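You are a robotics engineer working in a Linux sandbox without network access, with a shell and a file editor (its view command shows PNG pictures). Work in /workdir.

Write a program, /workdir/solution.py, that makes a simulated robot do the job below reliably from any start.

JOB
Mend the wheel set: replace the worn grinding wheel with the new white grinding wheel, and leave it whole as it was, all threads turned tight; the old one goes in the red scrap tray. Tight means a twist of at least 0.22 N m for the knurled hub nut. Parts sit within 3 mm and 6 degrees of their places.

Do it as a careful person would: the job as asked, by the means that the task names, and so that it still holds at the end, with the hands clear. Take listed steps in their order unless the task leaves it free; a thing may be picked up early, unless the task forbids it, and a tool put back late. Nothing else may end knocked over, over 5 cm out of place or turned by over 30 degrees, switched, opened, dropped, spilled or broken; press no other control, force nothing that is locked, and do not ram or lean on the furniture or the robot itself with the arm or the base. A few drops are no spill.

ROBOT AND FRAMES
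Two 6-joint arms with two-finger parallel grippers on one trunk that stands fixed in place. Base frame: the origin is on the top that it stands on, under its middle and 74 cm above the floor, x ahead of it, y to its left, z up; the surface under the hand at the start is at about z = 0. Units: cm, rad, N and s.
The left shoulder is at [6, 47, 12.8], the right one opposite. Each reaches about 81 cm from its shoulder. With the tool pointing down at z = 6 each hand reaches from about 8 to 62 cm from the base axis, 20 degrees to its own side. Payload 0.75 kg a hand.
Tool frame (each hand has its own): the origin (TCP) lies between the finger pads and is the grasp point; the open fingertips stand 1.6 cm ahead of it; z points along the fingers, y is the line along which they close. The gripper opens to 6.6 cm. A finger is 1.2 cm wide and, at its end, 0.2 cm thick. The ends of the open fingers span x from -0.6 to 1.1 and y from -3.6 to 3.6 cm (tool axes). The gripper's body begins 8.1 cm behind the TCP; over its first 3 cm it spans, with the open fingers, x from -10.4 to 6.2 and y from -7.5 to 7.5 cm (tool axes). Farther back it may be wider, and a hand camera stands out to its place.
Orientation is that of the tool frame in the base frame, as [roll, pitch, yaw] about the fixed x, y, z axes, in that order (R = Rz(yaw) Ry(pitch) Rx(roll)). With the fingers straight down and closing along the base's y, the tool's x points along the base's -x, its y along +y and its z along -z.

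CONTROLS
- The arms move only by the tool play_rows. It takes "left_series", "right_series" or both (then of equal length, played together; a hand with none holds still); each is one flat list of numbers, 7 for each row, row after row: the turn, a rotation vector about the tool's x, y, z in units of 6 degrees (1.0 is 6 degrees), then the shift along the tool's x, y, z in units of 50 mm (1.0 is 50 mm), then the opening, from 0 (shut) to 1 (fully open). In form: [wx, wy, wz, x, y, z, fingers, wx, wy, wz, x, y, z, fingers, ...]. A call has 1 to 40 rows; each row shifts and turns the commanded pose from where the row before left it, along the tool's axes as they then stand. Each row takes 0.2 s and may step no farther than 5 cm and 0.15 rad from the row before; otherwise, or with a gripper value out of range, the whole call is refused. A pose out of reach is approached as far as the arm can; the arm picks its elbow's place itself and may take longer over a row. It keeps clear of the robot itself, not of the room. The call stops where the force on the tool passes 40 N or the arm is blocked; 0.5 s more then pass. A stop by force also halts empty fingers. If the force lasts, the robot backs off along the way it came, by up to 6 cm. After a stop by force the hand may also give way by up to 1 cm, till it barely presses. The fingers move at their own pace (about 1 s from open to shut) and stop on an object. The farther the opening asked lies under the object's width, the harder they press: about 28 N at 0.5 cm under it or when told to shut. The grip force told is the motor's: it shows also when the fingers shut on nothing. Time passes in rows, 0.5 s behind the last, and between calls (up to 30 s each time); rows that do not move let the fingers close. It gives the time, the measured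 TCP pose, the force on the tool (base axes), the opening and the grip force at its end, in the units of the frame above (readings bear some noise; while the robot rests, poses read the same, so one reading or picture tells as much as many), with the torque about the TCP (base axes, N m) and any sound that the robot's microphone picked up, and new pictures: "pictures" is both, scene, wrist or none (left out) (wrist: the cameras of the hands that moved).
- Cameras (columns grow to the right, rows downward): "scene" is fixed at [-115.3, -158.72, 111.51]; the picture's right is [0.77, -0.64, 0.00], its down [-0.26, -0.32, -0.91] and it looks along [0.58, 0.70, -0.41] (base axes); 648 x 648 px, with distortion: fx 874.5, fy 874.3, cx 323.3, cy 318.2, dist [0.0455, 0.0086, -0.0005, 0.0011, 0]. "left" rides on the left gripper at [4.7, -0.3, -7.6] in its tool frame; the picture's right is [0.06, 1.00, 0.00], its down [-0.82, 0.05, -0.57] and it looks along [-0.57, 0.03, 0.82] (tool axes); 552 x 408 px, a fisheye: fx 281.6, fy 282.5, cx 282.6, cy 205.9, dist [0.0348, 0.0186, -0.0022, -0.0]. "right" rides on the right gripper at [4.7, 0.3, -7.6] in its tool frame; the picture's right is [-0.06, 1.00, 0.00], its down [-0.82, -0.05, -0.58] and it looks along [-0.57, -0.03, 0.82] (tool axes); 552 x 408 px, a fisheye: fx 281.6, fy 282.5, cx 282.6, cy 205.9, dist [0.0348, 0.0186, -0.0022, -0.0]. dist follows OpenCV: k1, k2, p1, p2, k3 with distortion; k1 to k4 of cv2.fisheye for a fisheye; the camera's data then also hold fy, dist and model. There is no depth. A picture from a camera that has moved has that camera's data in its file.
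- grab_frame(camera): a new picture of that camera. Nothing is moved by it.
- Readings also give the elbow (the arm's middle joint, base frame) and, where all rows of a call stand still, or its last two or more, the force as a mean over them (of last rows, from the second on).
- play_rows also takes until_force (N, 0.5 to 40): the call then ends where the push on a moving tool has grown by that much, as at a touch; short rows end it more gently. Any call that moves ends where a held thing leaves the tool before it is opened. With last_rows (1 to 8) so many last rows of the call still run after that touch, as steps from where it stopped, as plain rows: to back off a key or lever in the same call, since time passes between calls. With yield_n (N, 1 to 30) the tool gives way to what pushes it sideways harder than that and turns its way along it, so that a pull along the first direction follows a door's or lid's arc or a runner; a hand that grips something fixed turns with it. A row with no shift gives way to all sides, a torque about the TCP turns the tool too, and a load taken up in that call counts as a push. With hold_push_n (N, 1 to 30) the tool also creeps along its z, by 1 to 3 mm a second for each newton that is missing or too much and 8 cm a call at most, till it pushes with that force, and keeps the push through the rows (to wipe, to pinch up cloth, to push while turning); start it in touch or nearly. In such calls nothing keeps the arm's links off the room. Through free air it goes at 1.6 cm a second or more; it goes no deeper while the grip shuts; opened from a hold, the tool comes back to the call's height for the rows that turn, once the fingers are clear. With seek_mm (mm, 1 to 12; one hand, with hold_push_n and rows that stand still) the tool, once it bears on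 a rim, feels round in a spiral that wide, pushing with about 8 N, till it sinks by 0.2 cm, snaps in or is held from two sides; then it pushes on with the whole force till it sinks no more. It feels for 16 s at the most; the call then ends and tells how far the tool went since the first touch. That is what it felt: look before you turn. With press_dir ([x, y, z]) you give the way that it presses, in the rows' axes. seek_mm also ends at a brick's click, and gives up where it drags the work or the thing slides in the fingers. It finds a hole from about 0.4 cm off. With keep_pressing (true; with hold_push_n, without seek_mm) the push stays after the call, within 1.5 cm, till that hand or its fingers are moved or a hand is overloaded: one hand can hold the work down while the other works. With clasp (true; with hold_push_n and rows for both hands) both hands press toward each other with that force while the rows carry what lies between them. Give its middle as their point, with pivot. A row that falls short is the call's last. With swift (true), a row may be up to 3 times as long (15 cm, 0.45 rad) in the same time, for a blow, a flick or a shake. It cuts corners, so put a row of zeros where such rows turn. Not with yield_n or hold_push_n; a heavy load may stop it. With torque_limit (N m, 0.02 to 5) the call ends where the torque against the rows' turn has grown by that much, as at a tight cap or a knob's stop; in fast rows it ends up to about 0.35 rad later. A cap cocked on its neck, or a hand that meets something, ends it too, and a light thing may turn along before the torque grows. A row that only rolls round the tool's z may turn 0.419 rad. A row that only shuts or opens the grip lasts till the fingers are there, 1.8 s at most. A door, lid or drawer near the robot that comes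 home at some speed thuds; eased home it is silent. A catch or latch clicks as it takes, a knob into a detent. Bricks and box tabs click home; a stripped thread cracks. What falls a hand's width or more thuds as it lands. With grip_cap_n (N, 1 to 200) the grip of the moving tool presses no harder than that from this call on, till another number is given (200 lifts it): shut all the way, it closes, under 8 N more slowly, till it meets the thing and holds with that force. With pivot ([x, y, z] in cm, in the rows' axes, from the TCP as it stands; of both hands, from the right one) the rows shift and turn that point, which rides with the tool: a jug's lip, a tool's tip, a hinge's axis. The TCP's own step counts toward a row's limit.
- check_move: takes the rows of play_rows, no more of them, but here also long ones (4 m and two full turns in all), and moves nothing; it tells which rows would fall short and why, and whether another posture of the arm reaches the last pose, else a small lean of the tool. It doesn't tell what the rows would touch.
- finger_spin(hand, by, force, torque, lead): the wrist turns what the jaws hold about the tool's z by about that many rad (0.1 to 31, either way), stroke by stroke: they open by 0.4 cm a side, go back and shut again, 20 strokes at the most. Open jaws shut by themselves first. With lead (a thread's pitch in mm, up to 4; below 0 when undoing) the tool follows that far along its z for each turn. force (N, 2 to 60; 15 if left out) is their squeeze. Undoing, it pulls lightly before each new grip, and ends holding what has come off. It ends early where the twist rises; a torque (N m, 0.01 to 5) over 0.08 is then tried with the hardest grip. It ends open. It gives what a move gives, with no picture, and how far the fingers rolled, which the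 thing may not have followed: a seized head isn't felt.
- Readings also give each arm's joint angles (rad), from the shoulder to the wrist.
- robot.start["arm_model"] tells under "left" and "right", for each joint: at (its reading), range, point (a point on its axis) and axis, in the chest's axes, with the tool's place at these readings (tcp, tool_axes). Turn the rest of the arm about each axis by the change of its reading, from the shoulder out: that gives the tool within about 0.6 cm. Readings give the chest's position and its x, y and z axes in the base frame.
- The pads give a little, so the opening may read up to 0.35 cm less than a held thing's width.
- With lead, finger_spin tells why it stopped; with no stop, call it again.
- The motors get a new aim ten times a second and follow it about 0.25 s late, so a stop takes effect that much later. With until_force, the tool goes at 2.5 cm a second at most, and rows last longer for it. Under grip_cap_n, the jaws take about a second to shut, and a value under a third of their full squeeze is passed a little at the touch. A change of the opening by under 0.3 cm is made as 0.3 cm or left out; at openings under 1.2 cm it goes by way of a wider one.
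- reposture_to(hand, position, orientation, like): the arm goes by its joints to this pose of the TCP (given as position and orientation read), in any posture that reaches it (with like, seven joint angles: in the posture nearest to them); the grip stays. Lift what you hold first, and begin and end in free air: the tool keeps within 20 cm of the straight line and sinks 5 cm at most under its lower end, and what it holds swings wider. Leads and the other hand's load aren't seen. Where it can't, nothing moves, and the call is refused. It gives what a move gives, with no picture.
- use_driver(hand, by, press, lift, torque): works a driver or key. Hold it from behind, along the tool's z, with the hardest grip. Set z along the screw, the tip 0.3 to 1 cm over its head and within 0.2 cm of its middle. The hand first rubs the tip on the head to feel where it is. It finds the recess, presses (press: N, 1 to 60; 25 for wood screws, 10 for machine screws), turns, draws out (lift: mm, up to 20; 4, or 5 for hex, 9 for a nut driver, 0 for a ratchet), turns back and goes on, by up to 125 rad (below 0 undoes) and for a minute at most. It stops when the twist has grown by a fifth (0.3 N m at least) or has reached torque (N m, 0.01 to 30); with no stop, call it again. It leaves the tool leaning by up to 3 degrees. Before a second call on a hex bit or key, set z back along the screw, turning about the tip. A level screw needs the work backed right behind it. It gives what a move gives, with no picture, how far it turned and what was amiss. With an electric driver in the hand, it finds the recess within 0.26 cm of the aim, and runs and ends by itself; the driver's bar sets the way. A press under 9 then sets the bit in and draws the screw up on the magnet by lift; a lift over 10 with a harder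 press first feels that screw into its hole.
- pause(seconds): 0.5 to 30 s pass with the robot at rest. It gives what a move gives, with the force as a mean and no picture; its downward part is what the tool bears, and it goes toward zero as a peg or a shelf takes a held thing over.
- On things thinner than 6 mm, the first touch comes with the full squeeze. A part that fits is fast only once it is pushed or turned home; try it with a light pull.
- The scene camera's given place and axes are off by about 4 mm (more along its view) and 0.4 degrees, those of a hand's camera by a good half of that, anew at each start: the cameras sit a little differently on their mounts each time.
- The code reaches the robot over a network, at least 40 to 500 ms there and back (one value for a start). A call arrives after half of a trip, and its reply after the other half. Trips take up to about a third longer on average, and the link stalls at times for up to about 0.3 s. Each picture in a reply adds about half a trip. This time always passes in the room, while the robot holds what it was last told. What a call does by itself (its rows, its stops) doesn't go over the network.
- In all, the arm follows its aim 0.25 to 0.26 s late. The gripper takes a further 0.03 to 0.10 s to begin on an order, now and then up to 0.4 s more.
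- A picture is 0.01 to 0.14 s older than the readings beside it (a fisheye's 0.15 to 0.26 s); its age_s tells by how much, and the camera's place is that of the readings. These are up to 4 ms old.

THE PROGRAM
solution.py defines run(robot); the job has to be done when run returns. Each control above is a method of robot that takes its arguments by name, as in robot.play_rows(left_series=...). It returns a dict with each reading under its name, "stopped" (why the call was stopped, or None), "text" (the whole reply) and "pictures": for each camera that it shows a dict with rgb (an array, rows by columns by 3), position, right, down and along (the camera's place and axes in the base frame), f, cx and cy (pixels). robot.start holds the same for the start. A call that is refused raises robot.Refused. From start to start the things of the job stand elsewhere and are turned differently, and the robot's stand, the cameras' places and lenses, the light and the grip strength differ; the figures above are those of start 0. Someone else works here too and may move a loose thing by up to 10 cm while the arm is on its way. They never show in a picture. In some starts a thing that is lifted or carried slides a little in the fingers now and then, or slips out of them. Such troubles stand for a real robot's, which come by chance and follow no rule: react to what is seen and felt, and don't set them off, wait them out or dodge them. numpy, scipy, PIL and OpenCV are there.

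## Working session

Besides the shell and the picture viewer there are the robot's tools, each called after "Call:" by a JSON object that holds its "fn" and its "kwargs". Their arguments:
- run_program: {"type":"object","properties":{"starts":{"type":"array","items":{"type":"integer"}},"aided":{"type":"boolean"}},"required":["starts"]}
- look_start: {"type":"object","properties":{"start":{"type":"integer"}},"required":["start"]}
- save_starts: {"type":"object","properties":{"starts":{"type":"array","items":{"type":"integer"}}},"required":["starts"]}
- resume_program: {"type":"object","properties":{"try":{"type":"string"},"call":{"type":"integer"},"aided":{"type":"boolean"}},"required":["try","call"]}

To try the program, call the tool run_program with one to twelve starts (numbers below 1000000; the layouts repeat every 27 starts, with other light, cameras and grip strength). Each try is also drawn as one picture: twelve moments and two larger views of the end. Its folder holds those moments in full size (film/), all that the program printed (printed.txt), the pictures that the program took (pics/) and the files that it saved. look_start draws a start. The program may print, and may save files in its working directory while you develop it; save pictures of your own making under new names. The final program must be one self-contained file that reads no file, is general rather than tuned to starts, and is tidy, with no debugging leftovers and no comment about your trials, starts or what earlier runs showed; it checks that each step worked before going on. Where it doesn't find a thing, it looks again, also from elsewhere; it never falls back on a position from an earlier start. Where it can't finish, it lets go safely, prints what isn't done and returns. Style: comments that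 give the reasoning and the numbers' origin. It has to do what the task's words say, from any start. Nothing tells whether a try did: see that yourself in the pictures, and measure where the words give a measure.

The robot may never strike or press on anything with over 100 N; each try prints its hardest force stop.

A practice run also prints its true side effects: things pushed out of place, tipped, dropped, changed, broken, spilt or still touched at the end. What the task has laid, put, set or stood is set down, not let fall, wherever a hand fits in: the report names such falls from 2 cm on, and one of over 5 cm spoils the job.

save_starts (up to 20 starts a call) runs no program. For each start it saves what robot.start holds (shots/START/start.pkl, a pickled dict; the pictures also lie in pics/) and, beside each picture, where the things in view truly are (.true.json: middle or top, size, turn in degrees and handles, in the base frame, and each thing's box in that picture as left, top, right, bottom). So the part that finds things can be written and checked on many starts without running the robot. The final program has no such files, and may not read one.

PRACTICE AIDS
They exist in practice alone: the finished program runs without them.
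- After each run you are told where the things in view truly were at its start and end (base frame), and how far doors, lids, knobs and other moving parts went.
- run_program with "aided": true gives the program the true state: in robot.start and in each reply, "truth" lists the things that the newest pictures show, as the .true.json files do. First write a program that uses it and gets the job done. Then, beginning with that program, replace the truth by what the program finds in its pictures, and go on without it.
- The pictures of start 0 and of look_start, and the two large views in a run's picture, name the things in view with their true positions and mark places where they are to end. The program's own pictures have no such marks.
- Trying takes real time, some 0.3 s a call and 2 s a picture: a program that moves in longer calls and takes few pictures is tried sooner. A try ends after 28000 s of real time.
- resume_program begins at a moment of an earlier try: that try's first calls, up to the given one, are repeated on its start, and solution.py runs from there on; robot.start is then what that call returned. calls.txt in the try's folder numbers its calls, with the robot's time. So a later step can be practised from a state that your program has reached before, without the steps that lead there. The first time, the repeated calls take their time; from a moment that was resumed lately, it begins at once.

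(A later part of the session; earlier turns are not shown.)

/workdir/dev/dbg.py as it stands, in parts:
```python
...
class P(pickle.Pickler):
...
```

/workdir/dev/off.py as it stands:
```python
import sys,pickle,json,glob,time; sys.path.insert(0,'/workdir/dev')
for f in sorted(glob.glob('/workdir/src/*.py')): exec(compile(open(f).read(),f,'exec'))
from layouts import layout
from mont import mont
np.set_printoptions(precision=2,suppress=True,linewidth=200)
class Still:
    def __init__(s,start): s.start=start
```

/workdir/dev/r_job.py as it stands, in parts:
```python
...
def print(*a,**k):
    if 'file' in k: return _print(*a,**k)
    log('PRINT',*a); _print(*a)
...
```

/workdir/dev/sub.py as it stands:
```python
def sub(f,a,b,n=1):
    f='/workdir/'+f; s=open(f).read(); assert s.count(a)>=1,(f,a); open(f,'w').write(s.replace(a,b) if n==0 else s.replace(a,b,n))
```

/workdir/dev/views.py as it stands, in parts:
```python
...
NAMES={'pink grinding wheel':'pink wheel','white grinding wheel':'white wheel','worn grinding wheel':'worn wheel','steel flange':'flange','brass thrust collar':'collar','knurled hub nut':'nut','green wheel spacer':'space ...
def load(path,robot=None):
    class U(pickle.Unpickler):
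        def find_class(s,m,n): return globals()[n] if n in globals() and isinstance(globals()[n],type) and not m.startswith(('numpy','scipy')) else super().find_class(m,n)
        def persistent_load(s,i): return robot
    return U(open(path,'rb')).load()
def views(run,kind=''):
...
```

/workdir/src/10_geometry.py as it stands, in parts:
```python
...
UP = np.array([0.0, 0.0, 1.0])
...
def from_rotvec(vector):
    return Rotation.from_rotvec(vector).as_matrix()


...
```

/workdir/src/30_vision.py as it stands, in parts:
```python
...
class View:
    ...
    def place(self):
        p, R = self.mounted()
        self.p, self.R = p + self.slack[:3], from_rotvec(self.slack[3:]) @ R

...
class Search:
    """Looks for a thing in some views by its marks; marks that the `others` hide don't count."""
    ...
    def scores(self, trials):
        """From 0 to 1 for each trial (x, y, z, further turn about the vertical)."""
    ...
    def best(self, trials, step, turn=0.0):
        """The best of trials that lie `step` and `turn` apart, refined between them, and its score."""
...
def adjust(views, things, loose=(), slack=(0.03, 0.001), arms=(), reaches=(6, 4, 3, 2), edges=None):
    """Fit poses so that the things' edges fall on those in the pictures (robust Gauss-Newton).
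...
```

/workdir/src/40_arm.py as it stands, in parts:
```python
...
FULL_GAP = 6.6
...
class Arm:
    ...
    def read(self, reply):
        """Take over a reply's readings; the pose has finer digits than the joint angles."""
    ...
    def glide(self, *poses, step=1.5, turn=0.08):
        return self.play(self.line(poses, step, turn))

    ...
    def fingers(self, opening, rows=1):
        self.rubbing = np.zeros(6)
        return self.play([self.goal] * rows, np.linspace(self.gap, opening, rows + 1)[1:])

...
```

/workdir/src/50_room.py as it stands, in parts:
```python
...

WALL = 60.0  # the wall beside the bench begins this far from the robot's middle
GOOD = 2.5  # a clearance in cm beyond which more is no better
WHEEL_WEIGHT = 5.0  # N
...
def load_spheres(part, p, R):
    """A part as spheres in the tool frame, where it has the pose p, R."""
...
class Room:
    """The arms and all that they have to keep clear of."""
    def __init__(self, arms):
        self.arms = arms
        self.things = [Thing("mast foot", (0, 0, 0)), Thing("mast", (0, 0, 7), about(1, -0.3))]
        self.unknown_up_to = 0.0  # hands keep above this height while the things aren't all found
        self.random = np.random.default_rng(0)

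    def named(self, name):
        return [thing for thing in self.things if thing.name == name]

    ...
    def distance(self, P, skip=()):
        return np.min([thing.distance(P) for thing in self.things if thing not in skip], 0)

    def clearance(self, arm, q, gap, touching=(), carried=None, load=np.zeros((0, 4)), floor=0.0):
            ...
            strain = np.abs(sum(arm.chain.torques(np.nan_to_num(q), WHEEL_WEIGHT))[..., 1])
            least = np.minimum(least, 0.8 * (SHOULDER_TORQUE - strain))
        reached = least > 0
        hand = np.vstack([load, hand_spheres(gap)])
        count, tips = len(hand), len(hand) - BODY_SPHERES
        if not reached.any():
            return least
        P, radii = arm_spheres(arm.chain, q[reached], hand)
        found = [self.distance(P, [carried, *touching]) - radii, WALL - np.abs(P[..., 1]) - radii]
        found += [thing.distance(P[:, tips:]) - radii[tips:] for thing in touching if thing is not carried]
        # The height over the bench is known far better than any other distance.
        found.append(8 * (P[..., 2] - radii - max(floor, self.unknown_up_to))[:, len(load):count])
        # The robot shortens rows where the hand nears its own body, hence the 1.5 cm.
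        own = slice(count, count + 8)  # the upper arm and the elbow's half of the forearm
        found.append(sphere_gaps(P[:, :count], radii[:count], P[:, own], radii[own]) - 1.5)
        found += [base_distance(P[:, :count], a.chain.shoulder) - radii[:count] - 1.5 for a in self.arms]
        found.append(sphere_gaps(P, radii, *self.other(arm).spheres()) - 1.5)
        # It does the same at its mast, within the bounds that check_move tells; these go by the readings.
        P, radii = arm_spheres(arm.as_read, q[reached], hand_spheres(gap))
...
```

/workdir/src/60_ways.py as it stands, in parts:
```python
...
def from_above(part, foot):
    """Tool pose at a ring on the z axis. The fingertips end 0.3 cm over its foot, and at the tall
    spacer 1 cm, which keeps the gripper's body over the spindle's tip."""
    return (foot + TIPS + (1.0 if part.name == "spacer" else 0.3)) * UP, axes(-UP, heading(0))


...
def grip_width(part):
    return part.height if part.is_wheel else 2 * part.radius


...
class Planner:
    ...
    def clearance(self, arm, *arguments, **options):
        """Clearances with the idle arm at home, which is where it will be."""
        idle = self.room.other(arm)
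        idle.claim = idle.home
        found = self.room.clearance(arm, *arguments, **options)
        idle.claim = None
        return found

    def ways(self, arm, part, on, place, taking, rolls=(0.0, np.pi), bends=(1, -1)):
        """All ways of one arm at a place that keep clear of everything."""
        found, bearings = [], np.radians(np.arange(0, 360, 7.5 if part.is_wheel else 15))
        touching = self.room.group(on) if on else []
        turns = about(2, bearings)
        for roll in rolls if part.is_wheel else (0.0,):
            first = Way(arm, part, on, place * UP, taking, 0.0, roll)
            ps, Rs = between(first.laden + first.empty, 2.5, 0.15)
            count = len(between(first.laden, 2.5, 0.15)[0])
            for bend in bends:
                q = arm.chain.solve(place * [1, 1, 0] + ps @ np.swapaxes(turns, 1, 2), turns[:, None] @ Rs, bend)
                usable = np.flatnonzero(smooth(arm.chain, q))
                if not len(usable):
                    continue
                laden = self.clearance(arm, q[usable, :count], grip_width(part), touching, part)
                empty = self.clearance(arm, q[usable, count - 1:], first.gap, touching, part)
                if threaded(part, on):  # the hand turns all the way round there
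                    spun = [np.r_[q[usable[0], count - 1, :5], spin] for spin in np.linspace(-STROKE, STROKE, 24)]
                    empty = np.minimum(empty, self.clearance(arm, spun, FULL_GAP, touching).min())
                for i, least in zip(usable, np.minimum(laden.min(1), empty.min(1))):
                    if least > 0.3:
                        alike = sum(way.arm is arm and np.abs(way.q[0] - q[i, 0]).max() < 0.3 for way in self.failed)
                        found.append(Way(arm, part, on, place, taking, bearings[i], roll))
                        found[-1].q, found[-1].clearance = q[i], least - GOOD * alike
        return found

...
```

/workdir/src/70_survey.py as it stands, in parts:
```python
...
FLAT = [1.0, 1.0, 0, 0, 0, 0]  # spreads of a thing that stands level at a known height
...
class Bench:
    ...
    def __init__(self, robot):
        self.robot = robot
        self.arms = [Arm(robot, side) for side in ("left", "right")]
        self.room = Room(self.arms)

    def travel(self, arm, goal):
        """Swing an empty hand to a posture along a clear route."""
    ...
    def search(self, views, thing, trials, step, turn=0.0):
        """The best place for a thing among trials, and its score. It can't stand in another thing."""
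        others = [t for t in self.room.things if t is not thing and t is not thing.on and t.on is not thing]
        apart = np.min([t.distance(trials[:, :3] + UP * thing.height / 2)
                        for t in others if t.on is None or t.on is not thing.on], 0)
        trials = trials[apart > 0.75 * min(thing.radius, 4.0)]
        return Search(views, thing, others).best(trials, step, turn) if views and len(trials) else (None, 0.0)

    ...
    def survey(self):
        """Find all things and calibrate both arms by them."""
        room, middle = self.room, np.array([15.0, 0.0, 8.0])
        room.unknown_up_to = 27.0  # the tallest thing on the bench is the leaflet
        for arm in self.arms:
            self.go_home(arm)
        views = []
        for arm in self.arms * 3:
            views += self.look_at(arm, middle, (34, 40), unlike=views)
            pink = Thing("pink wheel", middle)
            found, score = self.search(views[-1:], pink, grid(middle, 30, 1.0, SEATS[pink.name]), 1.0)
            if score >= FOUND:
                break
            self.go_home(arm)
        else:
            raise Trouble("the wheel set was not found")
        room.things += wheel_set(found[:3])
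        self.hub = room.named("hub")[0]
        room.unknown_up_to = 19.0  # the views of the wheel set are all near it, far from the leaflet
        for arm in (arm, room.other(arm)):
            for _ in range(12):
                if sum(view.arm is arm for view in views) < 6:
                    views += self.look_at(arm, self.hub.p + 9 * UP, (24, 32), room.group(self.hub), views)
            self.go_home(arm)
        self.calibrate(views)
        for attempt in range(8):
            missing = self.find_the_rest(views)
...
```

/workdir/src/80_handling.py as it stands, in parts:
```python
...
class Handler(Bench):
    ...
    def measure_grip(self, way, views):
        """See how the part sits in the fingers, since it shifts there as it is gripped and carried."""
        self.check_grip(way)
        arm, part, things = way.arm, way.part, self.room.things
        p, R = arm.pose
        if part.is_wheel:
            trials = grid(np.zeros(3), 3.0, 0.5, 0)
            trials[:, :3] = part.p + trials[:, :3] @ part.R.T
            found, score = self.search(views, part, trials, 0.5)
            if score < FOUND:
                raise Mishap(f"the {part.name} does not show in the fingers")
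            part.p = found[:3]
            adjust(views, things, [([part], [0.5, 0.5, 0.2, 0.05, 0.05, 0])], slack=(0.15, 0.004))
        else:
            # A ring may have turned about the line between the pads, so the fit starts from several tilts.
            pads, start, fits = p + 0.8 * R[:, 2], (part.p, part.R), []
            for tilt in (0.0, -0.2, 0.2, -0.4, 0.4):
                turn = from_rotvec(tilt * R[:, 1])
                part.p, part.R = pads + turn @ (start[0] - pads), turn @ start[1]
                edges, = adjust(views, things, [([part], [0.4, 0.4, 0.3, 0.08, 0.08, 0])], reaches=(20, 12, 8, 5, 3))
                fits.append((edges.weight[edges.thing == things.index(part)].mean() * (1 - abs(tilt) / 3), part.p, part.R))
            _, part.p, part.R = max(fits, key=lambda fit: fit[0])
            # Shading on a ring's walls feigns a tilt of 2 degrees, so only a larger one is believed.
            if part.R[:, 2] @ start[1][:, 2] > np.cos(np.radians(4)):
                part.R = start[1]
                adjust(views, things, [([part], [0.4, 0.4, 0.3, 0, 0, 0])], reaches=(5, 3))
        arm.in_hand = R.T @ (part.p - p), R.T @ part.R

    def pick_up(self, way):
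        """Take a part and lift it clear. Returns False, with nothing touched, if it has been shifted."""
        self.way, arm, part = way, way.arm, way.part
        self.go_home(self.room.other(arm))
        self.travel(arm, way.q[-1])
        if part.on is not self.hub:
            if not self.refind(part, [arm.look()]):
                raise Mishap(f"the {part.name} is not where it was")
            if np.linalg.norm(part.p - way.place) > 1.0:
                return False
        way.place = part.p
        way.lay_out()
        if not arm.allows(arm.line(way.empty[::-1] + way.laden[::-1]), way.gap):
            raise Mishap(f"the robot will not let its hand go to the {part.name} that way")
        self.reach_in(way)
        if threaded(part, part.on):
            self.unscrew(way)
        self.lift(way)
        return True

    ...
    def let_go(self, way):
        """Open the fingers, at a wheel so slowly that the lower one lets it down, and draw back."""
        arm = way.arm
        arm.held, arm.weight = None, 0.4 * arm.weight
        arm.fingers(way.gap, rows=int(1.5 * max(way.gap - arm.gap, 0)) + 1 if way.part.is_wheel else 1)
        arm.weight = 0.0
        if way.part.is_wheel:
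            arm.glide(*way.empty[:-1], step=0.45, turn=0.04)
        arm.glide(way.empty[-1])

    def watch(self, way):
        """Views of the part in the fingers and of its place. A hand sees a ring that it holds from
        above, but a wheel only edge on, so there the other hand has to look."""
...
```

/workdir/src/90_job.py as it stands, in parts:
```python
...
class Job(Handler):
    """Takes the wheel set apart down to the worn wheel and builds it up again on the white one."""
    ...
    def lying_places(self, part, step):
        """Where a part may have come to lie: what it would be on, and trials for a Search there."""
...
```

View /tmp/m.png

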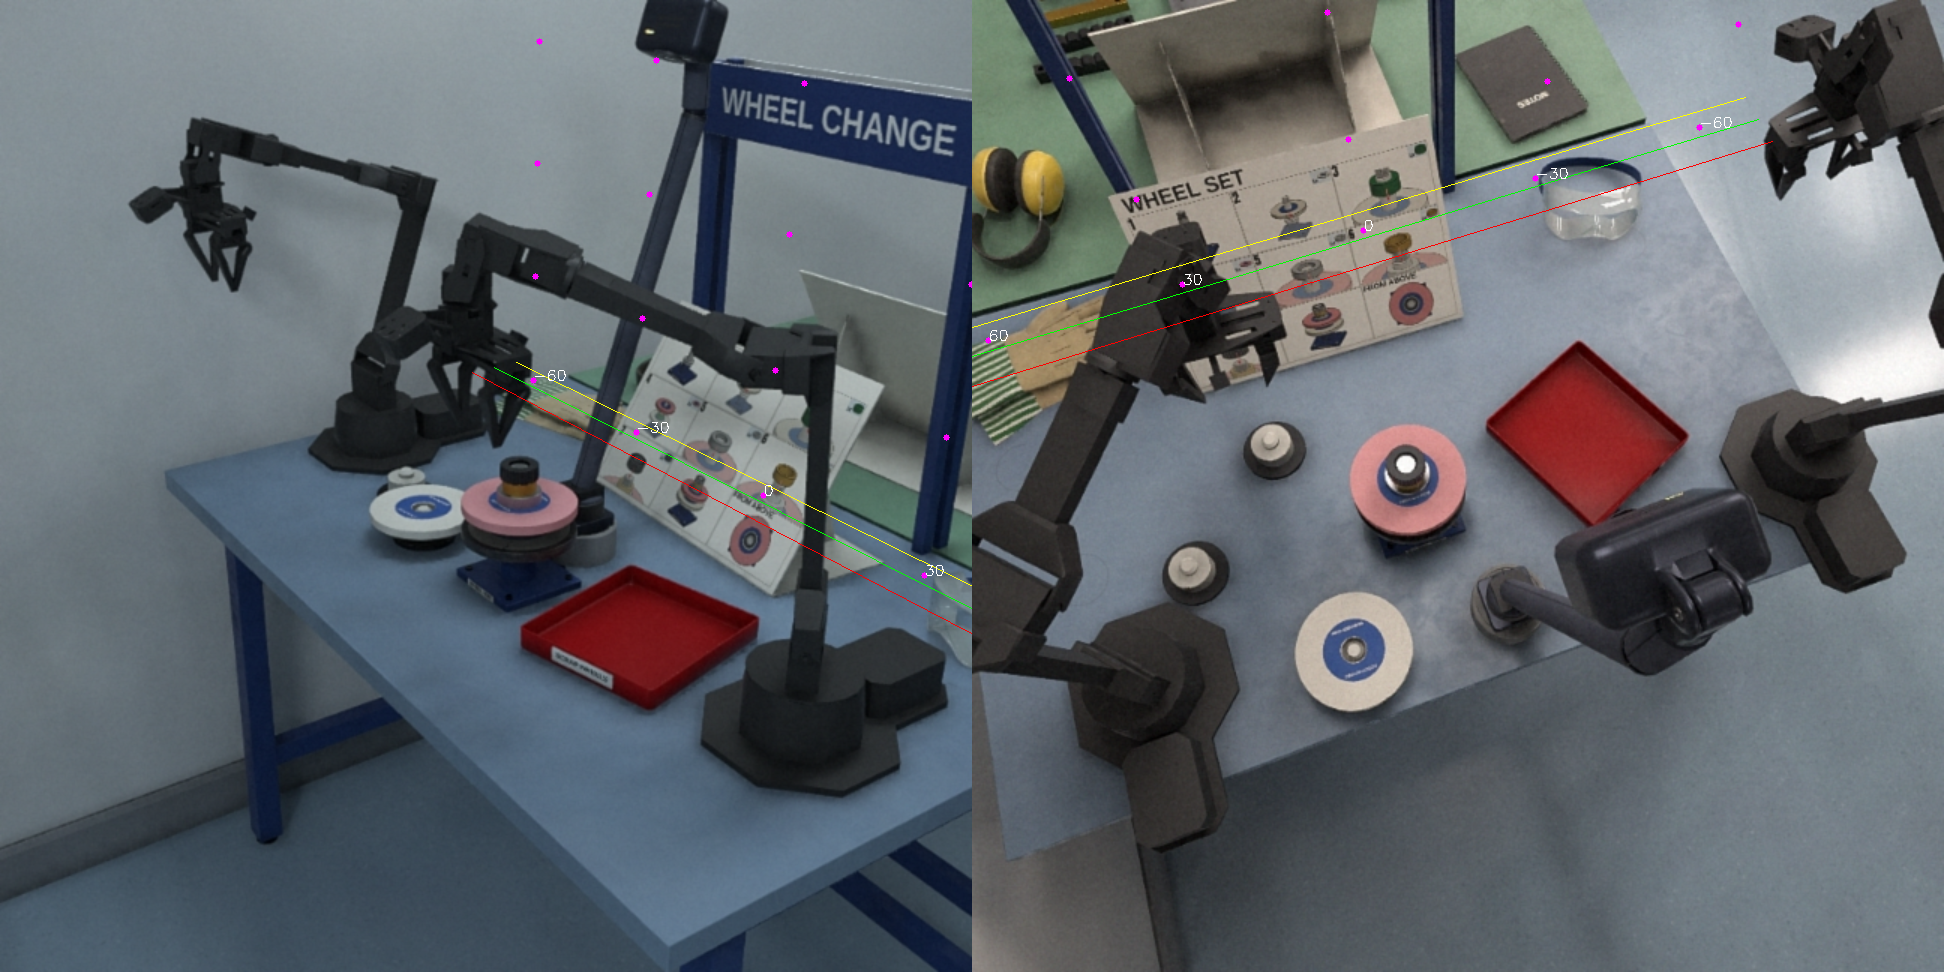

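```bash
cd /workdir; export OMP_NUM_THREADS=1 OPENBLAS_NUM_THREADS=1
python3 - <<'E'
exec(open('dev/sub.py').read())
sub('src/50_room.py','''WALL = 60.0  # the wall beside the bench begins this far from the robot's middle
''','''# The arms keep within a box round the work: a rack stands along the bench's back, 48 cm from the
# wheel set (before or behind the robot), and a wall beside the bench.
HALF_DEPTH, HALF_WIDTH = 41.0, 60.0
''')
sub('src/50_room.py','''        self.unknown_up_to = 0.0 ''','''        self.middle = np.array([15.0, 0.0, 0.0])  # of the work: between the hands, till the wheel set is found
        self.unknown_up_to = 0.0 ''')
sub('src/50_room.py','''        found = [self.distance(P, [carried, *touching]) - radii, WALL - np.abs(P[..., 1]) - radii]
''','''        found = [self.distance(P, [carried, *touching]) - radii,
                 HALF_DEPTH - np.abs(P[..., 0] - self.middle[0]) - radii, HALF_WIDTH - np.abs(P[..., 1]) - radii]
''')
sub('src/70_survey.py','''        room, middle = self.room, np.array([15.0, 0.0, 8.0])
''','''        room, middle = self.room, self.room.middle + 8 * UP
''')
sub('src/70_survey.py','''        self.hub = room.named("hub")[0]
''','''        self.hub, room.middle = room.named("hub")[0], found[:3]
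''')
sub('src/70_survey.py','''        self.room = Room(self.arms)
''','''        self.room, self.hub = Room(self.arms), None
''')
sub('src/60_ways.py','''                laden = self.clearance(arm, q[usable, :count], grip_width(part), touching, part)
''','''                load = load_spheres(part, *first.in_hand)[:0 if taking else None]  # where it lies, it has room
                laden = self.clearance(arm, q[usable, :count], grip_width(part), touching, part, load)
''')
sub('src/60_ways.py','least - GOOD * alike','least - 1.2 * alike')
sub('src/80_handling.py','''            found, score = self.search(views, part, trials, 0.5)
''','''            found, score = Search(views, part, things).best(trials, 0.5) if views else (None, 0.0)
''')
sub('src/80_handling.py','''        arm.glide(way.empty[-1])

''','''        arm.glide(way.empty[-1])
        arm.fingers(FULL_GAP)

''')
sub('src/80_handling.py','''        self.travel(arm, way.q[-1])
        if part.on''','''        self.travel(arm, way.q[-1])
        arm.fingers(FULL_GAP)
        if part.on''')
sub('src/80_handling.py','''        arm.glide(way.empty[-1])
        arm.fingers(FULL_GAP)
''','''        arm.glide(way.empty[-1])
''')
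E
cat dev/views.py dev/t_ring.py dev/t_plan.py
```

```text
exec(open('/workdir/dev/off.py').read())
import os,types,traceback
NAMES={'pink grinding wheel':'pink wheel','white grinding wheel':'white wheel','worn grinding wheel':'worn wheel','steel flange':'flange','brass thrust collar':'collar','knurled hub nut':'nut','green wheel spacer':'spacer','wheel rest':'rest','red scrap tray':'tray','leaflet':'leaflet'}
def load(path,robot=None):
    class U(pickle.Unpickler):
        def find_class(s,m,n): return globals()[n] if n in globals() and isinstance(globals()[n],type) and not m.startswith(('numpy','scipy')) else super().find_class(m,n)
        def persistent_load(s,i): return robot
    return U(open(path,'rb')).load()
def views(run,kind=''):
    (job,shift),_=load(run+'/s00.pkl') if os.path.exists(run+'/s00.pkl') else load(sorted(glob.glob(run+'/s??.pkl'))[0])
    for f in sorted(glob.glob(run+'/v*_%s*.jpg'%kind)):
        pic,q,side,gap,things,truth=pickle.load(open(f.split('_'+f.split('_')[-1])[0]+'.pkl','rb'))
        arm=[a for a in job.arms if a.side==side][0]; arm.q=q; arm.gap=gap
        T=[Thing(n,p,R) for n,p,R in things]; tag=f.split('_')[-1][:-4]
        th=[t for t in T if tag.endswith(t.name.replace(' ',''))][0]; job.room.things=T; job.hub=[t for t in T if t.name=='hub'][0]
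        for t in T:
            if t is not job.hub and np.linalg.norm((t.p-job.hub.p)[:2])<0.6 and t.p[2]<16: t.on=job.hub
            for r in T:
                if t.is_wheel and r.name=='rest' and np.linalg.norm((t.p-r.p)[:2])<1.5 and t.p[2]<4: t.on=r
        ts=[t for t in truth if NAMES.get(t['name'])==th.name]
        true=min([np.array(t['centre'])+shift for t in ts],key=lambda c:np.linalg.norm(c-th.p))-th.R[:,2]*(th.height/2 if th.name!='rest' else 2.3) if ts else None
        yield f,job,View(pic,arm),th,true
exec(open('/workdir/dev/views.py').read())
for run in sys.argv[1:]:
  for f,job,v,th,true in views(run,'refind'):
    if true is None: continue
    p0=th.p.copy(); out=''; R0=th.R.copy()
    for k in range(3):
        th.p=p0+np.r_[np.random.randn(2)*2,0]; th.R=R0; t=time.time()
        turn=0.2*(th.name=='tray'); step=min(th.radius/5,1.5); trials=grid(th.p,13,step,th.p[2],np.unique(turn*np.arange(-4,5)))
        found,score=job.search([v],th,trials,step,turn); th.p,th.R=found[:3],about(2,found[3])@th.R; e0=(th.p-true)[:2]; v.slack[:]=0; v.place()
        adjust([v],job.room.things,[([th],FLAT[:5]+[turn/2])],reaches=(12,8,5,3,2))
        out+=' | %.2f %s %s'%(score,e0,(th.p-true)[:2])
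    far=trials[np.hypot(*(trials[:,:2]-true[:2]).T)>th.radius]
    print(f[-24:],out,'alike %.2f'%job.search([v],th,far,0.01)[1],'%.1fs'%(time.time()-t))
exec(open('/workdir/dev/off.py').read()); exec(open('/workdir/dev/mock.py').read())
for s in map(int,sys.argv[1:]):
    t=time.time(); r=Mock(s); b=Bench(r); b.room.things+=r.things; pl=Planner(b.room); room=b.room; hub=room.named('hub')[0]
    for a in b.arms: a.q=a.goal=a.home.copy()
    res=[(pl.rehearse(x),x) for x in room.named('rest')[1:]]
    (least,swept),rest=max(res,key=lambda e:e[0][0]); out='%2d rests %s'%(s,np.array([e[0][0] for e in res]))
    if least>0:
        keep=np.vstack([swept,np.r_[rest.p+2*UP,7.8]]); out+=' |'
        g=lambda n:room.named(n)[0]
        for n,on in [('nut',None),('collar',None),('flange',None),('pink wheel',rest),('spacer',None),('worn wheel',g('tray'))]+[(n,hub) for n in('white wheel','spacer','pink wheel','flange','collar','nut')]:
            part=g(n); w=None
            k=0 if on else len(pl.spots(part,keep)); park=on is None
            if n=='pink wheel' and on is rest: keep=swept
            try: on,place=(on,place_on(part,on)) if on else pl.parking(part,keep)
            except Mishap: place=None
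            if place is not None: w=pl.plan(part,on,place)
            if not w: out+=' FAIL '+n; break
            out+=' %s:%s%.1f/%.1f'%(n[:2],w[0].arm.side[0],w[0].clearance,w[1].clearance)+('(%d,%d)'%(np.degrees(w[0].bearing),np.degrees(w[1].bearing)) if part.is_wheel else '' if not park else '[%d:%d,%d%s]'%(k,*place[:2],' ON '+on.name if on else ''))
            part.p,part.on=place,on
    print(out,'%.0fs'%(time.time()-t),flush=True)
```

```bash
cd /workdir; export OMP_NUM_THREADS=1 OPENBLAS_NUM_THREADS=1
cat > dev/t_grip.py <<'E'
exec(open('/workdir/dev/views.py').read())
for run in sys.argv[1:]:
  for f,job,v,part,true in views(run,'grip'):
    if part.is_wheel: continue
    arm=v.arm; p,R=arm.pose
    hp,hR=from_above(part,0); ih=(-hp@hR,hR.T)
    start=(p+R@ih[0],R@ih[1]); pads=p+0.8*R[:,2]; t=time.time(); fits=[]
    for slide,tilt in itertools.product((0,0.7,1.4),(0,-0.25,0.25)):
        turn=from_rotvec(tilt*R[:,1]); v.slack[:]=0; v.place()
        part.p,part.R=pads+turn@(start[0]+slide*R[:,2]-pads),turn@start[1]
        e,=adjust([v],[part],[([part],[0.4,0.4,0.4,0.08,0.08,0])],reaches=(16,10,6,3))
        fits.append((e.weight.mean(),e.weight.sum(),(part.p-p)@R,np.degrees(np.arccos(part.R[2,2])),part.p+part.R[:,2]*part.height/2))
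    truth=pickle.load(open(f.split('_grip')[0]+'.pkl','rb'))[5]; tt=[x for x in truth if NAMES.get(x['name'])==part.name]
    b=max(fits,key=lambda x:x[0])
    print(f[-30:],'%.1fs'%(time.time()-t),'true tilt',tt and tt[0]['tilt'],'best',b[2],'%.0f'%b[3],'err',b[4]-(true+part.R[:,2]*part.height/2) if true is not None else '')
    print('     ',' '.join('%.2f(%.1f,%.0f)'%(x[0],x[2][2],x[3]) for x in fits))
E
python3 dev/t_grip.py runs/028_start1 runs/028_start6 runs/028_start9 runs/028_start19 runs/025_start4
```

```text
uns/028_start1/v01_gripnut.jpg 0.3s true tilt 5 best [-0.08  0.05  3.35] 4 err [ 0.08  0.26 -0.12]
      0.15(1.7,2) 0.19(1.6,6) 0.17(1.5,21) 0.36(3.4,4) 0.14(2.1,7) 0.37(3.3,4) 0.36(3.4,4) 0.36(3.4,3) 0.37(3.4,4)
uns/028_start1/v02_gripnut.jpg 0.3s true tilt 5 best [-0.09  0.02  3.34] 5 err [ 0.14  0.04 -0.1 ]
      0.14(1.8,2) 0.16(1.6,6) 0.17(1.5,21) 0.38(3.3,5) 0.24(2.5,2) 0.38(3.3,5) 0.38(3.3,5) 0.37(3.4,4) 0.38(3.3,5)
/028_start1/v04_gripcollar.jpg 0.3s true tilt 0 best [-0.06 -0.    1.94] 2 err [ 0.08 -0.05 -0.12]
      0.33(2.0,3) 0.33(2.0,2) 0.35(1.9,2) 0.33(2.0,1) 0.32(2.0,2) 0.33(2.0,2) 0.32(2.0,3) 0.34(2.0,1) 0.18(2.2,3)
/028_start1/v06_gripflange.jpg 0.3s true tilt 1 best [-0.05  0.    2.19] 0 err [-0.13 -0.02  0.09]
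      0.40(2.2,0) 0.40(2.2,0) 0.40(2.2,1) 0.40(2.2,0) 0.40(2.2,0) 0.39(2.2,1) 0.40(2.2,0) 0.39(2.2,0) 0.09(3.5,9)
/028_start1/v13_gripspacer.jpg 0.3s true tilt 0 best [0.15 0.02 2.52] 1 err [0.12 0.06 0.08]
      0.56(2.5,1) 0.53(2.5,0) 0.56(2.5,1) 0.56(2.5,1) 0.55(2.5,1) 0.57(2.5,1) 0.54(2.5,0) 0.56(2.5,1) 0.09(3.9,9)
/028_start1/v22_gripspacer.jpg 0.3s true tilt 0 best [-0.06  0.02  2.38] 1 err [0.36 0.05 0.07]
      0.24(2.4,1) 0.21(2.5,1) 0.20(2.5,1) 0.22(2.6,1) 0.21(2.5,1) 0.08(3.4,15) 0.10(4.3,9) 0.12(4.0,11) 0.06(3.9,19)
/028_start1/v35_gripflange.jpg 0.3s true tilt 0 best [-0.08  0.06  2.28] 4 err [ 0.02 -0.   -0.33]
      0.23(2.3,4) 0.23(2.3,4) 0.23(2.3,3) 0.23(2.3,4) 0.23(2.3,4) 0.13(2.8,10) 0.13(3.1,9) 0.22(2.3,5) 0.13(3.0,9)
uns/028_start6/v01_gripnut.jpg 0.2s true tilt 0 best [-0.16  0.02  1.95] 0 err [-0.02 -0.17 -0.01]
      0.33(2.0,0) 0.32(2.0,7) 0.32(2.0,0) 0.14(3.4,2) 0.30(2.0,7) 0.18(3.2,8) 0.13(3.5,4) 0.16(3.6,28) 0.08(3.8,2)
/028_start6/v03_gripcollar.jpg 0.2s true tilt 0 best [0.03 0.01 1.83] 2 err [-0.   -0.01  0.02]
      0.40(1.8,2) 0.39(1.8,2) 0.40(1.8,2) 0.40(1.8,2) 0.39(1.9,2) 0.40(1.8,2) 0.39(1.9,2) 0.39(1.9,2) 0.37(1.9,2)
/028_start6/v05_gripflange.jpg 0.3s true tilt 0 best [-0.16  0.02  1.93] 1 err [-0.13 -0.13 -0.03]
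      0.21(1.9,1) 0.22(1.9,1) 0.20(1.8,1) 0.22(1.9,1) 0.22(1.9,1) 0.05(2.3,17) 0.09(3.7,5) 0.22(2.0,1) 0.08(4.1,15)
/028_start6/v10_gripspacer.jpg 0.3s true tilt 0 best [0.01 0.   2.57] 1 err [-0.34  0.02  0.13]
      0.37(2.6,1) 0.37(2.6,1) 0.37(2.6,1) 0.37(2.6,1) 0.37(2.6,1) 0.09(3.3,14) 0.08(4.2,2) 0.37(2.6,1) 0.05(3.8,17)
uns/028_start9/v01_gripnut.jpg 0.3s true tilt 0 best [-0.12  0.03  2.24] 0 err [ 0.02  0.03 -0.12]
      0.32(2.2,0) 0.31(2.2,7) 0.32(2.2,0) 0.32(2.3,0) 0.30(2.2,8) 0.16(3.8,11) 0.14(3.7,3) 0.31(2.2,8) 0.13(3.7,1)
/028_start9/v03_gripcollar.jpg 0.3s true tilt 0 best [-0.04  0.03  1.97] 2 err [-0.03 -0.    0.06]
      0.34(2.0,2) 0.34(2.0,1) 0.34(2.0,2) 0.34(2.0,2) 0.34(2.0,1) 0.35(2.0,2) 0.34(2.0,2) 0.34(2.0,1) 0.15(2.8,6)
/028_start9/v05_gripflange.jpg 0.3s true tilt 0 best [-0.13  0.04  2.05] 1 err [-0.12  0.01 -0.12]
      0.24(2.0,1) 0.23(2.0,1) 0.23(2.0,1) 0.24(2.1,1) 0.24(2.1,1) 0.13(3.6,7) 0.15(4.0,3) 0.24(2.1,1) 0.14(3.6,7)
/028_start9/v10_gripspacer.jpg 0.3s true tilt 0 best [-0.05  0.05  2.47] 1 err [-0.2  -0.06  0.22]
      0.45(2.5,1) 0.34(2.5,0) 0.44(2.5,1) 0.44(2.5,1) 0.41(2.5,1) 0.15(3.8,10) 0.11(4.6,3) 0.18(3.6,16) 0.08(4.0,8)
/028_start9/v20_gripspacer.jpg 0.3s true tilt 0 best [0.01 0.05 2.32] 2 err [ 0.34 -0.04  0.13]
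      0.36(2.3,1) 0.36(2.3,1) 0.36(2.3,2) 0.36(2.3,1) 0.36(2.3,1) 0.08(3.4,9) 0.08(4.1,1) 0.36(2.3,1) 0.06(3.9,16)
/028_start9/v26_gripflange.jpg 0.3s true tilt 0 best [-0.06  0.06  1.85] 0 err [ 0.13 -0.1  -0.12]
      0.24(1.8,0) 0.24(1.9,0) 0.24(1.8,1) 0.24(1.8,0) 0.24(1.9,1) 0.09(2.3,17) 0.07(3.0,9) 0.18(1.8,5) 0.05(3.0,15)
/028_start9/v35_gripcollar.jpg 0.3s true tilt 0 best [-0.09  0.03  1.9 ] 1 err [ 0.07 -0.25  0.  ]
      0.29(1.9,1) 0.28(1.9,1) 0.28(1.9,1) 0.29(1.9,1) 0.28(1.9,1) 0.28(1.9,1) 0.09(3.1,1) 0.28(1.9,1) 0.06(3.1,19)
ns/028_start19/v01_gripnut.jpg 0.3s true tilt 1 best [-0.05  0.01  2.06] 5 err [ 0.28  0.03 -0.06]
      0.31(2.1,1) 0.39(2.1,5) 0.30(2.1,1) 0.31(2.1,1) 0.38(2.1,5) 0.18(3.7,12) 0.15(4.0,3) 0.34(2.1,6) 0.15(3.6,8)
028_start19/v03_gripcollar.jpg 0.3s true tilt 0 best [-0.11  0.02  1.78] 2 err [-0.11  0.03 -0.08]
      0.33(1.8,2) 0.28(1.8,1) 0.33(1.8,2) 0.33(1.8,2) 0.28(1.8,1) 0.33(1.8,2) 0.20(2.0,3) 0.28(1.9,1) 0.09(2.6,4)
028_start19/v05_gripflange.jpg 0.3s true tilt 1 best [0.05 0.   1.7 ] 3 err [-0.33  0.18 -0.01]
      0.22(1.7,3) 0.19(1.8,3) 0.23(1.7,3) 0.22(1.7,3) 0.19(1.8,2) 0.13(2.3,14) 0.14(3.2,7) 0.19(1.8,3) 0.11(2.8,19)
028_start19/v10_gripspacer.jpg 0.3s true tilt 0 best [0.08 0.03 2.5 ] 1 err [-0.19 -0.04  0.16]
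      0.44(2.5,1) 0.44(2.5,1) 0.45(2.5,1) 0.44(2.5,1) 0.44(2.5,1) 0.27(2.8,1) 0.09(4.4,5) 0.44(2.5,1) 0.11(3.7,11)
028_start19/v21_gripspacer.jpg 0.3s true tilt 0 best [0.   0.03 2.38] 2 err [ 0.21 -0.11  0.11]
      0.36(2.4,2) 0.36(2.4,2) 0.36(2.4,2) 0.36(2.4,2) 0.36(2.4,2) 0.07(3.3,17) 0.08(4.3,5) 0.36(2.4,2) 0.05(4.2,10)
uns/025_start4/v01_gripnut.jpg 0.3s true tilt 0 best [0.04 0.01 1.83] 9 err [-0.03 -0.1   0.13]
      0.30(2.0,0) 0.30(2.0,0) 0.33(1.8,9) 0.29(2.0,0) 0.28(2.0,1) 0.18(3.3,8) 0.23(3.5,10) 0.19(3.6,29) 0.08(3.4,4)
/025_start4/v03_gripcollar.jpg 0.3s true tilt 0 best [0.01 0.06 1.83] 2 err [-0.08  0.14  0.08]
      0.23(1.8,2) 0.23(1.8,2) 0.23(1.8,2) 0.23(1.8,2) 0.23(1.9,2) 0.19(2.1,4) 0.19(2.1,3) 0.22(1.9,2) 0.11(3.4,16)
/025_start4/v05_gripflange.jpg 0.3s true tilt 0 best [ 0.05 -0.01  1.92] 1 err [-0.07 -0.14 -0.07]
      0.25(1.9,1) 0.26(1.9,1) 0.25(1.9,1) 0.26(1.9,1) 0.26(1.9,1) 0.08(3.0,8) 0.09(3.4,6) 0.26(1.9,1) 0.08(3.0,8)
/025_start4/v10_gripspacer.jpg 0.3s true tilt 1 best [0.07 0.06 2.39] 2 err [-0.16  0.18  0.17]
      0.34(2.4,2) 0.34(2.4,2) 0.34(2.4,2) 0.34(2.4,2) 0.34(2.4,2) 0.06(3.5,11) 0.07(4.1,4) 0.34(2.4,2) 0.10(3.5,10)
/025_start4/v24_gripspacer.jpg 0.3s true tilt 0 best [0.06 0.07 2.37] 1 err [-0.13  0.26  0.18]
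      0.27(2.4,1) 0.26(2.4,1) 0.26(2.4,1) 0.27(2.4,1) 0.26(2.4,1) 0.07(3.4,12) 0.07(4.2,23) 0.27(2.4,1) 0.05(3.3,14)
/025_start4/v30_gripflange.jpg 0.3s true tilt 0 best [-0.07  0.02  2.06] 2 err [ 0.07 -0.06 -0.11]
      0.18(2.2,3) 0.18(2.2,4) 0.18(2.1,2) 0.18(2.3,4) 0.18(2.2,4) 0.10(2.7,12) 0.10(3.0,9) 0.18(2.2,4) 0.08(2.9,15)
/025_start4/v33_gripcollar.jpg 0.3s true tilt 0 best [-0.13  0.07  1.95] 1 err [0.05 0.23 0.14]
      0.27(1.9,1) 0.27(2.0,1) 0.26(1.9,2) 0.27(2.0,1) 0.27(2.0,1) 0.14(2.0,7) 0.13(2.0,6) 0.26(2.0,1) 0.02(2.8,17)
/025_start4/v34_gripcollar.jpg 0.3s true tilt 0 best [-0.1   0.07  1.92] 2 err [-0.03  0.23  0.2 ]
      0.27(1.9,2) 0.27(1.9,1) 0.27(1.9,2) 0.27(1.9,1) 0.27(1.9,1) 0.12(2.0,7) 0.27(1.9,1) 0.27(2.0,1) 0.05(2.8,20)
/025_start4/v35_gripcollar.jpg 0.3s true tilt 0 best [-0.1   0.07  1.91] 2 err [0.03 0.35 0.19]
      0.28(1.9,2) 0.28(1.9,1) 0.28(1.9,2) 0.28(1.9,2) 0.28(1.9,1) 0.28(1.9,2) 0.28(1.9,2) 0.28(2.0,1) 0.04(2.6,22)
/025_start4/v36_gripcollar.jpg 0.3s true tilt 0 best [-0.1   0.06  1.92] 2 err [-0.03  0.21  0.18]
      0.27(1.9,2) 0.27(1.9,1) 0.27(1.9,2) 0.27(1.9,2) 0.27(1.9,1) 0.12(2.0,6) 0.27(1.9,1) 0.26(2.0,1) 0.04(2.7,19)
/025_start4/v37_gripcollar.jpg 0.3s true tilt 1 best [-0.14  0.07  1.95] 0 err [0.14 0.16 0.06]
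      0.27(2.0,0) 0.27(2.0,0) 0.26(2.0,1) 0.27(2.0,0) 0.27(2.0,0) 0.11(2.0,9) 0.16(2.0,2) 0.26(2.0,0) 0.02(2.8,15)
/025_start4/v38_gripcollar.jpg 0.3s true tilt 1 best [-0.12  0.07  1.94] 1 err [0.03 0.2  0.12]
      0.28(1.9,1) 0.28(1.9,1) 0.28(1.9,1) 0.28(1.9,1) 0.27(2.0,1) 0.11(1.9,7) 0.28(2.0,1) 0.27(2.0,1) 0.06(3.0,16)
/025_start4/v39_gripcollar.jpg 0.4s true tilt 1 best [-0.12  0.07  1.93] 1 err [0.01 0.24 0.18]
      0.28(1.9,1) 0.28(1.9,1) 0.28(1.9,1) 0.28(1.9,1) 0.28(1.9,1) 0.12(2.0,8) 0.15(2.2,3) 0.28(2.0,1) 0.04(2.7,20)
/025_start4/v40_gripcollar.jpg 0.3s true tilt 1 best [-0.14  0.07  1.96] 1 err [0.1  0.2  0.08]
      0.28(2.0,1) 0.28(2.0,0) 0.28(1.9,1) 0.28(2.0,1) 0.28(2.0,0) 0.13(1.9,4) 0.28(2.0,1) 0.28(2.0,0) 0.04(2.5,17)
/025_start4/v41_gripcollar.jpg 0.3s true tilt 1 best [-0.13  0.07  1.94] 0 err [0.06 0.31 0.14]
      0.27(1.9,1) 0.27(1.9,0) 0.26(1.9,1) 0.27(1.9,1) 0.27(2.0,1) 0.12(2.0,9) 0.27(1.9,0) 0.27(2.0,1) 0.04(3.0,23)
/025_start4/v42_gripcollar.jpg 0.4s true tilt 1 best [-0.17  0.07  1.99] 0 err [0.02 0.19 0.07]
      0.27(1.9,1) 0.27(2.0,0) 0.27(1.9,1) 0.27(2.0,1) 0.27(2.0,0) 0.11(2.0,9) 0.27(1.9,1) 0.27(2.0,0) 0.06(3.0,15)
/025_start4/v43_gripcollar.jpg 0.4s true tilt 1 best [-0.13  0.07  1.95] 1 err [0.06 0.23 0.13]
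      0.29(1.9,1) 0.29(1.9,1) 0.28(1.9,1) 0.29(1.9,1) 0.29(2.0,1) 0.07(2.1,8) 0.24(1.9,1) 0.29(2.0,0) 0.05(2.6,19)
/025_start4/v44_gripcollar.jpg 0.3s true tilt 1 best [-0.13  0.07  1.94] 1 err [-0.01  0.24  0.15]
      0.27(1.9,1) 0.27(1.9,1) 0.26(1.9,1) 0.27(1.9,1) 0.27(2.0,0) 0.27(1.9,1) 0.27(2.0,1) 0.26(2.0,0) 0.05(3.0,19)
/025_start4/v45_gripcollar.jpg 0.3s true tilt 2 best [-0.14  0.07  1.95] 0 err [0.06 0.18 0.11]
      0.27(1.9,0) 0.27(1.9,0) 0.26(1.9,1) 0.27(2.0,0) 0.27(2.0,0) 0.14(2.0,7) 0.27(2.0,1) 0.27(2.0,1) 0.03(2.5,16)
/025_start4/v46_gripcollar.jpg 0.3s true tilt 2 best [-0.13  0.07  1.94] 1 err [0.09 0.18 0.11]
      0.28(1.9,0) 0.28(1.9,1) 0.27(1.9,1) 0.28(1.9,1) 0.28(2.0,1) 0.15(2.0,5) 0.28(1.9,1) 0.27(2.0,1) 0.03(2.7,17)
/025_start4/v47_gripcollar.jpg 0.3s true tilt 1 best [-0.13  0.07  1.94] 0 err [0.06 0.22 0.13]
      0.27(1.9,0) 0.27(1.9,0) 0.27(1.9,1) 0.27(2.0,0) 0.27(2.0,0) 0.15(2.1,6) 0.27(2.0,1) 0.27(2.0,0) 0.02(2.8,15)
/025_start4/v48_gripcollar.jpg 0.3s true tilt 3 best [-0.27  0.08  2.14] 1 err [0.1  0.15 0.11]
      0.30(2.1,1) 0.30(2.1,2) 0.30(2.1,1) 0.30(2.1,1) 0.30(2.2,2) 0.15(2.1,6) 0.28(2.1,1) 0.30(2.2,2) 0.02(2.5,15)
/025_start4/v49_gripcollar.jpg 0.3s true tilt 4 best [-0.25  0.09  2.11] 1 err [-0.1   0.18  0.14]
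      0.30(2.1,1) 0.30(2.1,2) 0.30(2.1,1) 0.30(2.1,1) 0.30(2.1,2) 0.16(2.1,6) 0.30(2.1,1) 0.30(2.1,2) 0.05(2.8,18)
/025_start4/v50_gripcollar.jpg 0.3s true tilt 19 best [-0.68  0.05  2.25] 22 err [ 0.09  0.16 -0.14]
      0.18(2.1,11) 0.20(2.2,22) 0.13(2.1,7) 0.17(2.1,11) 0.20(2.3,22) 0.04(2.4,16) 0.05(3.1,2) 0.20(2.3,22) 0.02(3.1,18)
/025_start4/v51_gripcollar.jpg 0.3s true tilt 18 best [-0.49  0.07  2.05] 17 err [-0.02  0.18  0.06]
      0.18(2.0,14) 0.20(2.0,17) 0.12(2.1,6) 0.19(2.0,14) 0.20(2.1,17) 0.04(3.1,16) 0.05(3.6,7) 0.20(2.1,18) 0.05(3.2,15)
/025_start4/v52_gripcollar.jpg 0.3s true tilt 15 best [-0.47  0.08  2.09] 15 err [-0.05  0.17  0.12]
      0.17(2.0,14) 0.21(2.1,15) 0.12(2.0,6) 0.19(2.0,14) 0.21(2.1,15) 0.04(2.9,11) 0.13(2.5,11) 0.20(2.2,17) 0.05(3.5,17)
/025_start4/v53_gripcollar.jpg 0.3s true tilt 18 best [-0.62  0.08  2.38] 22 err [-0.    0.26 -0.25]
      0.17(2.0,15) 0.20(1.9,16) 0.12(2.3,6) 0.15(2.3,16) 0.22(2.4,22) 0.05(2.9,14) 0.02(3.5,5) 0.22(2.4,22) 0.05(3.1,13)
uns/025_start4/v56_gripnut.jpg 0.3s true tilt 4 best [0.21 0.06 2.23] 12 err [-0.01  0.21  0.23]
      0.22(2.2,4) 0.16(2.7,13) 0.23(2.2,12) 0.22(2.1,4) 0.21(2.2,3) 0.18(2.2,5) 0.19(2.5,4) 0.20(2.2,3) 0.12(2.7,18)
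```

```bash
cd /workdir; export OMP_NUM_THREADS=1 OPENBLAS_NUM_THREADS=1
python3 - <<'E'
exec(open('dev/sub.py').read())
s=open('src/80_handling.py').read()
a=s.index("            # A ring may have turned about the line"); b=s.index("        arm.in_hand = R.T @ (part.p - p)")
new='''            # A ring may have slid toward the fingertips or turned about the line between the pads,
            # so the fit starts from several such poses.
            pads, fits = p + 0.8 * R[:, 2], []
            meant = p + R @ way.in_hand[0], R @ way.in_hand[1]
            for slide, tilt in itertools.product((0.0, 0.7, 1.4), (0.0, -0.25, 0.25)):
                turn = from_rotvec(tilt * R[:, 1])
                part.p, part.R = pads + turn @ (meant[0] + slide * R[:, 2] - pads), turn @ meant[1]
                edges, = adjust(views, [part], [([part], [0.4, 0.4, 0.4, 0.08, 0.08, 0])], reaches=(16, 10, 6, 3))
                tilt = np.linalg.norm(np.cross(part.R[:, 2], meant[1][:, 2]))
                fits.append((edges.weight.mean() * (1 - tilt / 1.5), tilt, part.p, part.R))
            _, tilt, part.p, part.R = max(fits, key=lambda fit: fit[0])
            # Shading on a ring's walls feigns a tilt of up to 0.1 rad, so only a larger one is believed.
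            if tilt < 0.11:
                part.R = meant[1]
                adjust(views, things, [([part], [0.4, 0.4, 0.3, 0, 0, 0])], reaches=(6, 4, 3))
'''
open('src/80_handling.py','w').write(s[:a]+new+s[b:])
E
cat > dev/t_supp.py <<'E'
exec(open('/workdir/dev/views.py').read())
for run in sys.argv[1:]:
  seen={}
  for f,job,v,th,true in views(run,'refind'):
    if true is None or seen.get(th.name,0)>2: continue
    seen[th.name]=seen.get(th.name,0)+1
    T=job.room.things
    def supp():
        v.slack[:]=0; v.place()
        e,=adjust([v],T,[([th],FLAT)],reaches=(12,8,5,3,2)); w=e.weight[e.thing==T.index(th)]
        return '%.2f/%d'%(w.mean() if len(w) else 0,len(w))
    step=min(th.radius/5,1.5); p0=th.p.copy(); on=th.on
    out='%.2f %s'%(Search([v],th,T).scores(np.r_[p0,0])[0],supp())
    if th.name not in ('tray','rest'):
      job.room.arms=job.arms
      for th.on,trials in Job.lying_places(job,th,step):
        trials=trials[np.hypot(*(trials[:,:2]-true[:2]).T)>th.radius+1]
        if not len(trials): continue
        found,score=job.search([v],th,trials,step)
        if score>0.55 and np.linalg.norm(found[:2]-true[:2])>th.radius: th.p=found[:3]; out+='  | false %.2f %s'%(score,supp())
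    print(f[-24:],out,flush=True)
E
timeout 500 python3 dev/t_supp.py runs/028_start1 runs/028_start9 runs/028_start19 runs/028_start6
```

```text
start1/v03_refindnut.jpg 0.95 0.31/135  | false 0.61 0.08/37
rt1/v05_refindcollar.jpg 0.99 0.17/147
rt1/v07_refindflange.jpg 0.91 0.18/155  | false 0.66 0.05/46
tart1/v09_refindrest.jpg 0.00 0.79/2
tart1/v11_refindrest.jpg 0.00 0.00/0
/v12_refindpinkwheel.jpg 0.96 0.51/205
rt1/v14_refindspacer.jpg 0.97 0.29/169
tart1/v16_refindtray.jpg 0.92 0.33/121
/v17_refindwornwheel.jpg 0.77 0.00/0
v18_refindwhitewheel.jpg 0.79 0.46/246
v20_refindwhitewheel.jpg 0.93 0.65/142  | false 0.56 0.11/48  | false 0.57 0.21/71
rt1/v21_refindspacer.jpg 0.95 0.32/168
rt1/v23_refindspacer.jpg 0.95 0.31/80
/v24_refindpinkwheel.jpg 0.83 0.41/243
/v27_refindpinkwheel.jpg 0.88 0.57/116
rt1/v28_refindflange.jpg 0.89 0.21/160
rt1/v29_refindflange.jpg 0.93 0.29/61  | false 0.75 0.06/61  | false 0.79 0.06/38  | false 0.92 0.20/62
rt1/v37_refindcollar.jpg 0.99 0.14/138
rt1/v38_refindcollar.jpg 0.73 0.21/52
start9/v02_refindnut.jpg 0.96 0.27/140
rt9/v04_refindcollar.jpg 0.98 0.19/146
rt9/v06_refindflange.jpg 0.86 0.23/158  | false 0.62 0.04/115  | false 0.59 0.08/60
tart9/v08_refindrest.jpg 0.00 0.29/5
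/v09_refindpinkwheel.jpg 0.92 0.52/144
rt9/v11_refindspacer.jpg 0.93 0.24/165
tart9/v13_refindtray.jpg 0.93 0.35/99
/v14_refindwornwheel.jpg 0.00 0.00/0
v15_refindwhitewheel.jpg 0.79 0.47/234
v18_refindwhitewheel.jpg 0.86 0.67/117  | false 0.55 0.12/54
rt9/v19_refindspacer.jpg 0.96 0.30/167
rt9/v21_refindspacer.jpg 0.96 0.31/75
/v22_refindpinkwheel.jpg 0.87 0.41/251
/v24_refindpinkwheel.jpg 0.92 0.58/177
rt9/v25_refindflange.jpg 0.90 0.15/159  | false 0.75 0.07/69
rt9/v27_refindflange.jpg 0.95 0.27/99  | false 0.56 0.13/29  | false 0.78 0.02/22  | false 0.83 0.18/56
rt9/v28_refindcollar.jpg 0.96 0.24/138
rt9/v29_refindcollar.jpg 0.63 0.25/71
start9/v37_refindnut.jpg 0.96 0.29/130  | false 0.57 0.06/79
start9/v38_refindnut.jpg 0.80 0.43/63
tart19/v02_refindnut.jpg 0.89 0.32/142
t19/v04_refindcollar.jpg 0.98 0.17/150
t19/v06_refindflange.jpg 0.91 0.14/160  | false 0.68 0.01/17  | false 0.76 0.10/67  | false 0.56 0.11/103
art19/v08_refindrest.jpg 0.00 0.00/0
/v09_refindpinkwheel.jpg 0.74 0.23/134
t19/v11_refindspacer.jpg 0.95 0.32/163
art19/v13_refindtray.jpg 0.83 0.35/111
/v14_refindwornwheel.jpg 0.41 0.00/0
v15_refindwhitewheel.jpg 0.72 0.50/212
v17_refindwhitewheel.jpg 0.93 0.73/129
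t19/v18_refindspacer.jpg 0.90 0.37/78
t19/v19_refindspacer.jpg 0.91 0.57/66
/v23_refindpinkwheel.jpg 0.72 0.07/240  | false 0.57 0.13/159
/v24_refindpinkwheel.jpg 0.76 0.07/251
art19/v26_refindrest.jpg 0.96 0.79/93
start6/v02_refindnut.jpg 0.94 0.32/146
rt6/v04_refindcollar.jpg 0.94 0.25/146
rt6/v06_refindflange.jpg 0.88 0.21/149  | false 0.58 0.03/70  | false 0.69 0.15/66
tart6/v08_refindrest.jpg 0.00 0.00/0
/v09_refindpinkwheel.jpg 0.90 0.55/211
rt6/v11_refindspacer.jpg 0.94 0.43/137  | false 0.55 0.01/95
tart6/v13_refindtray.jpg 0.88 0.47/121
/v14_refindwornwheel.jpg 0.00 0.00/0
v15_refindwhitewheel.jpg 0.81 0.48/212
v16_refindwhitewheel.jpg 0.85 0.54/247
v17_refindwhitewheel.jpg 0.88 0.62/182
tart6/v21_refindrest.jpg 0.85 0.54/83
```

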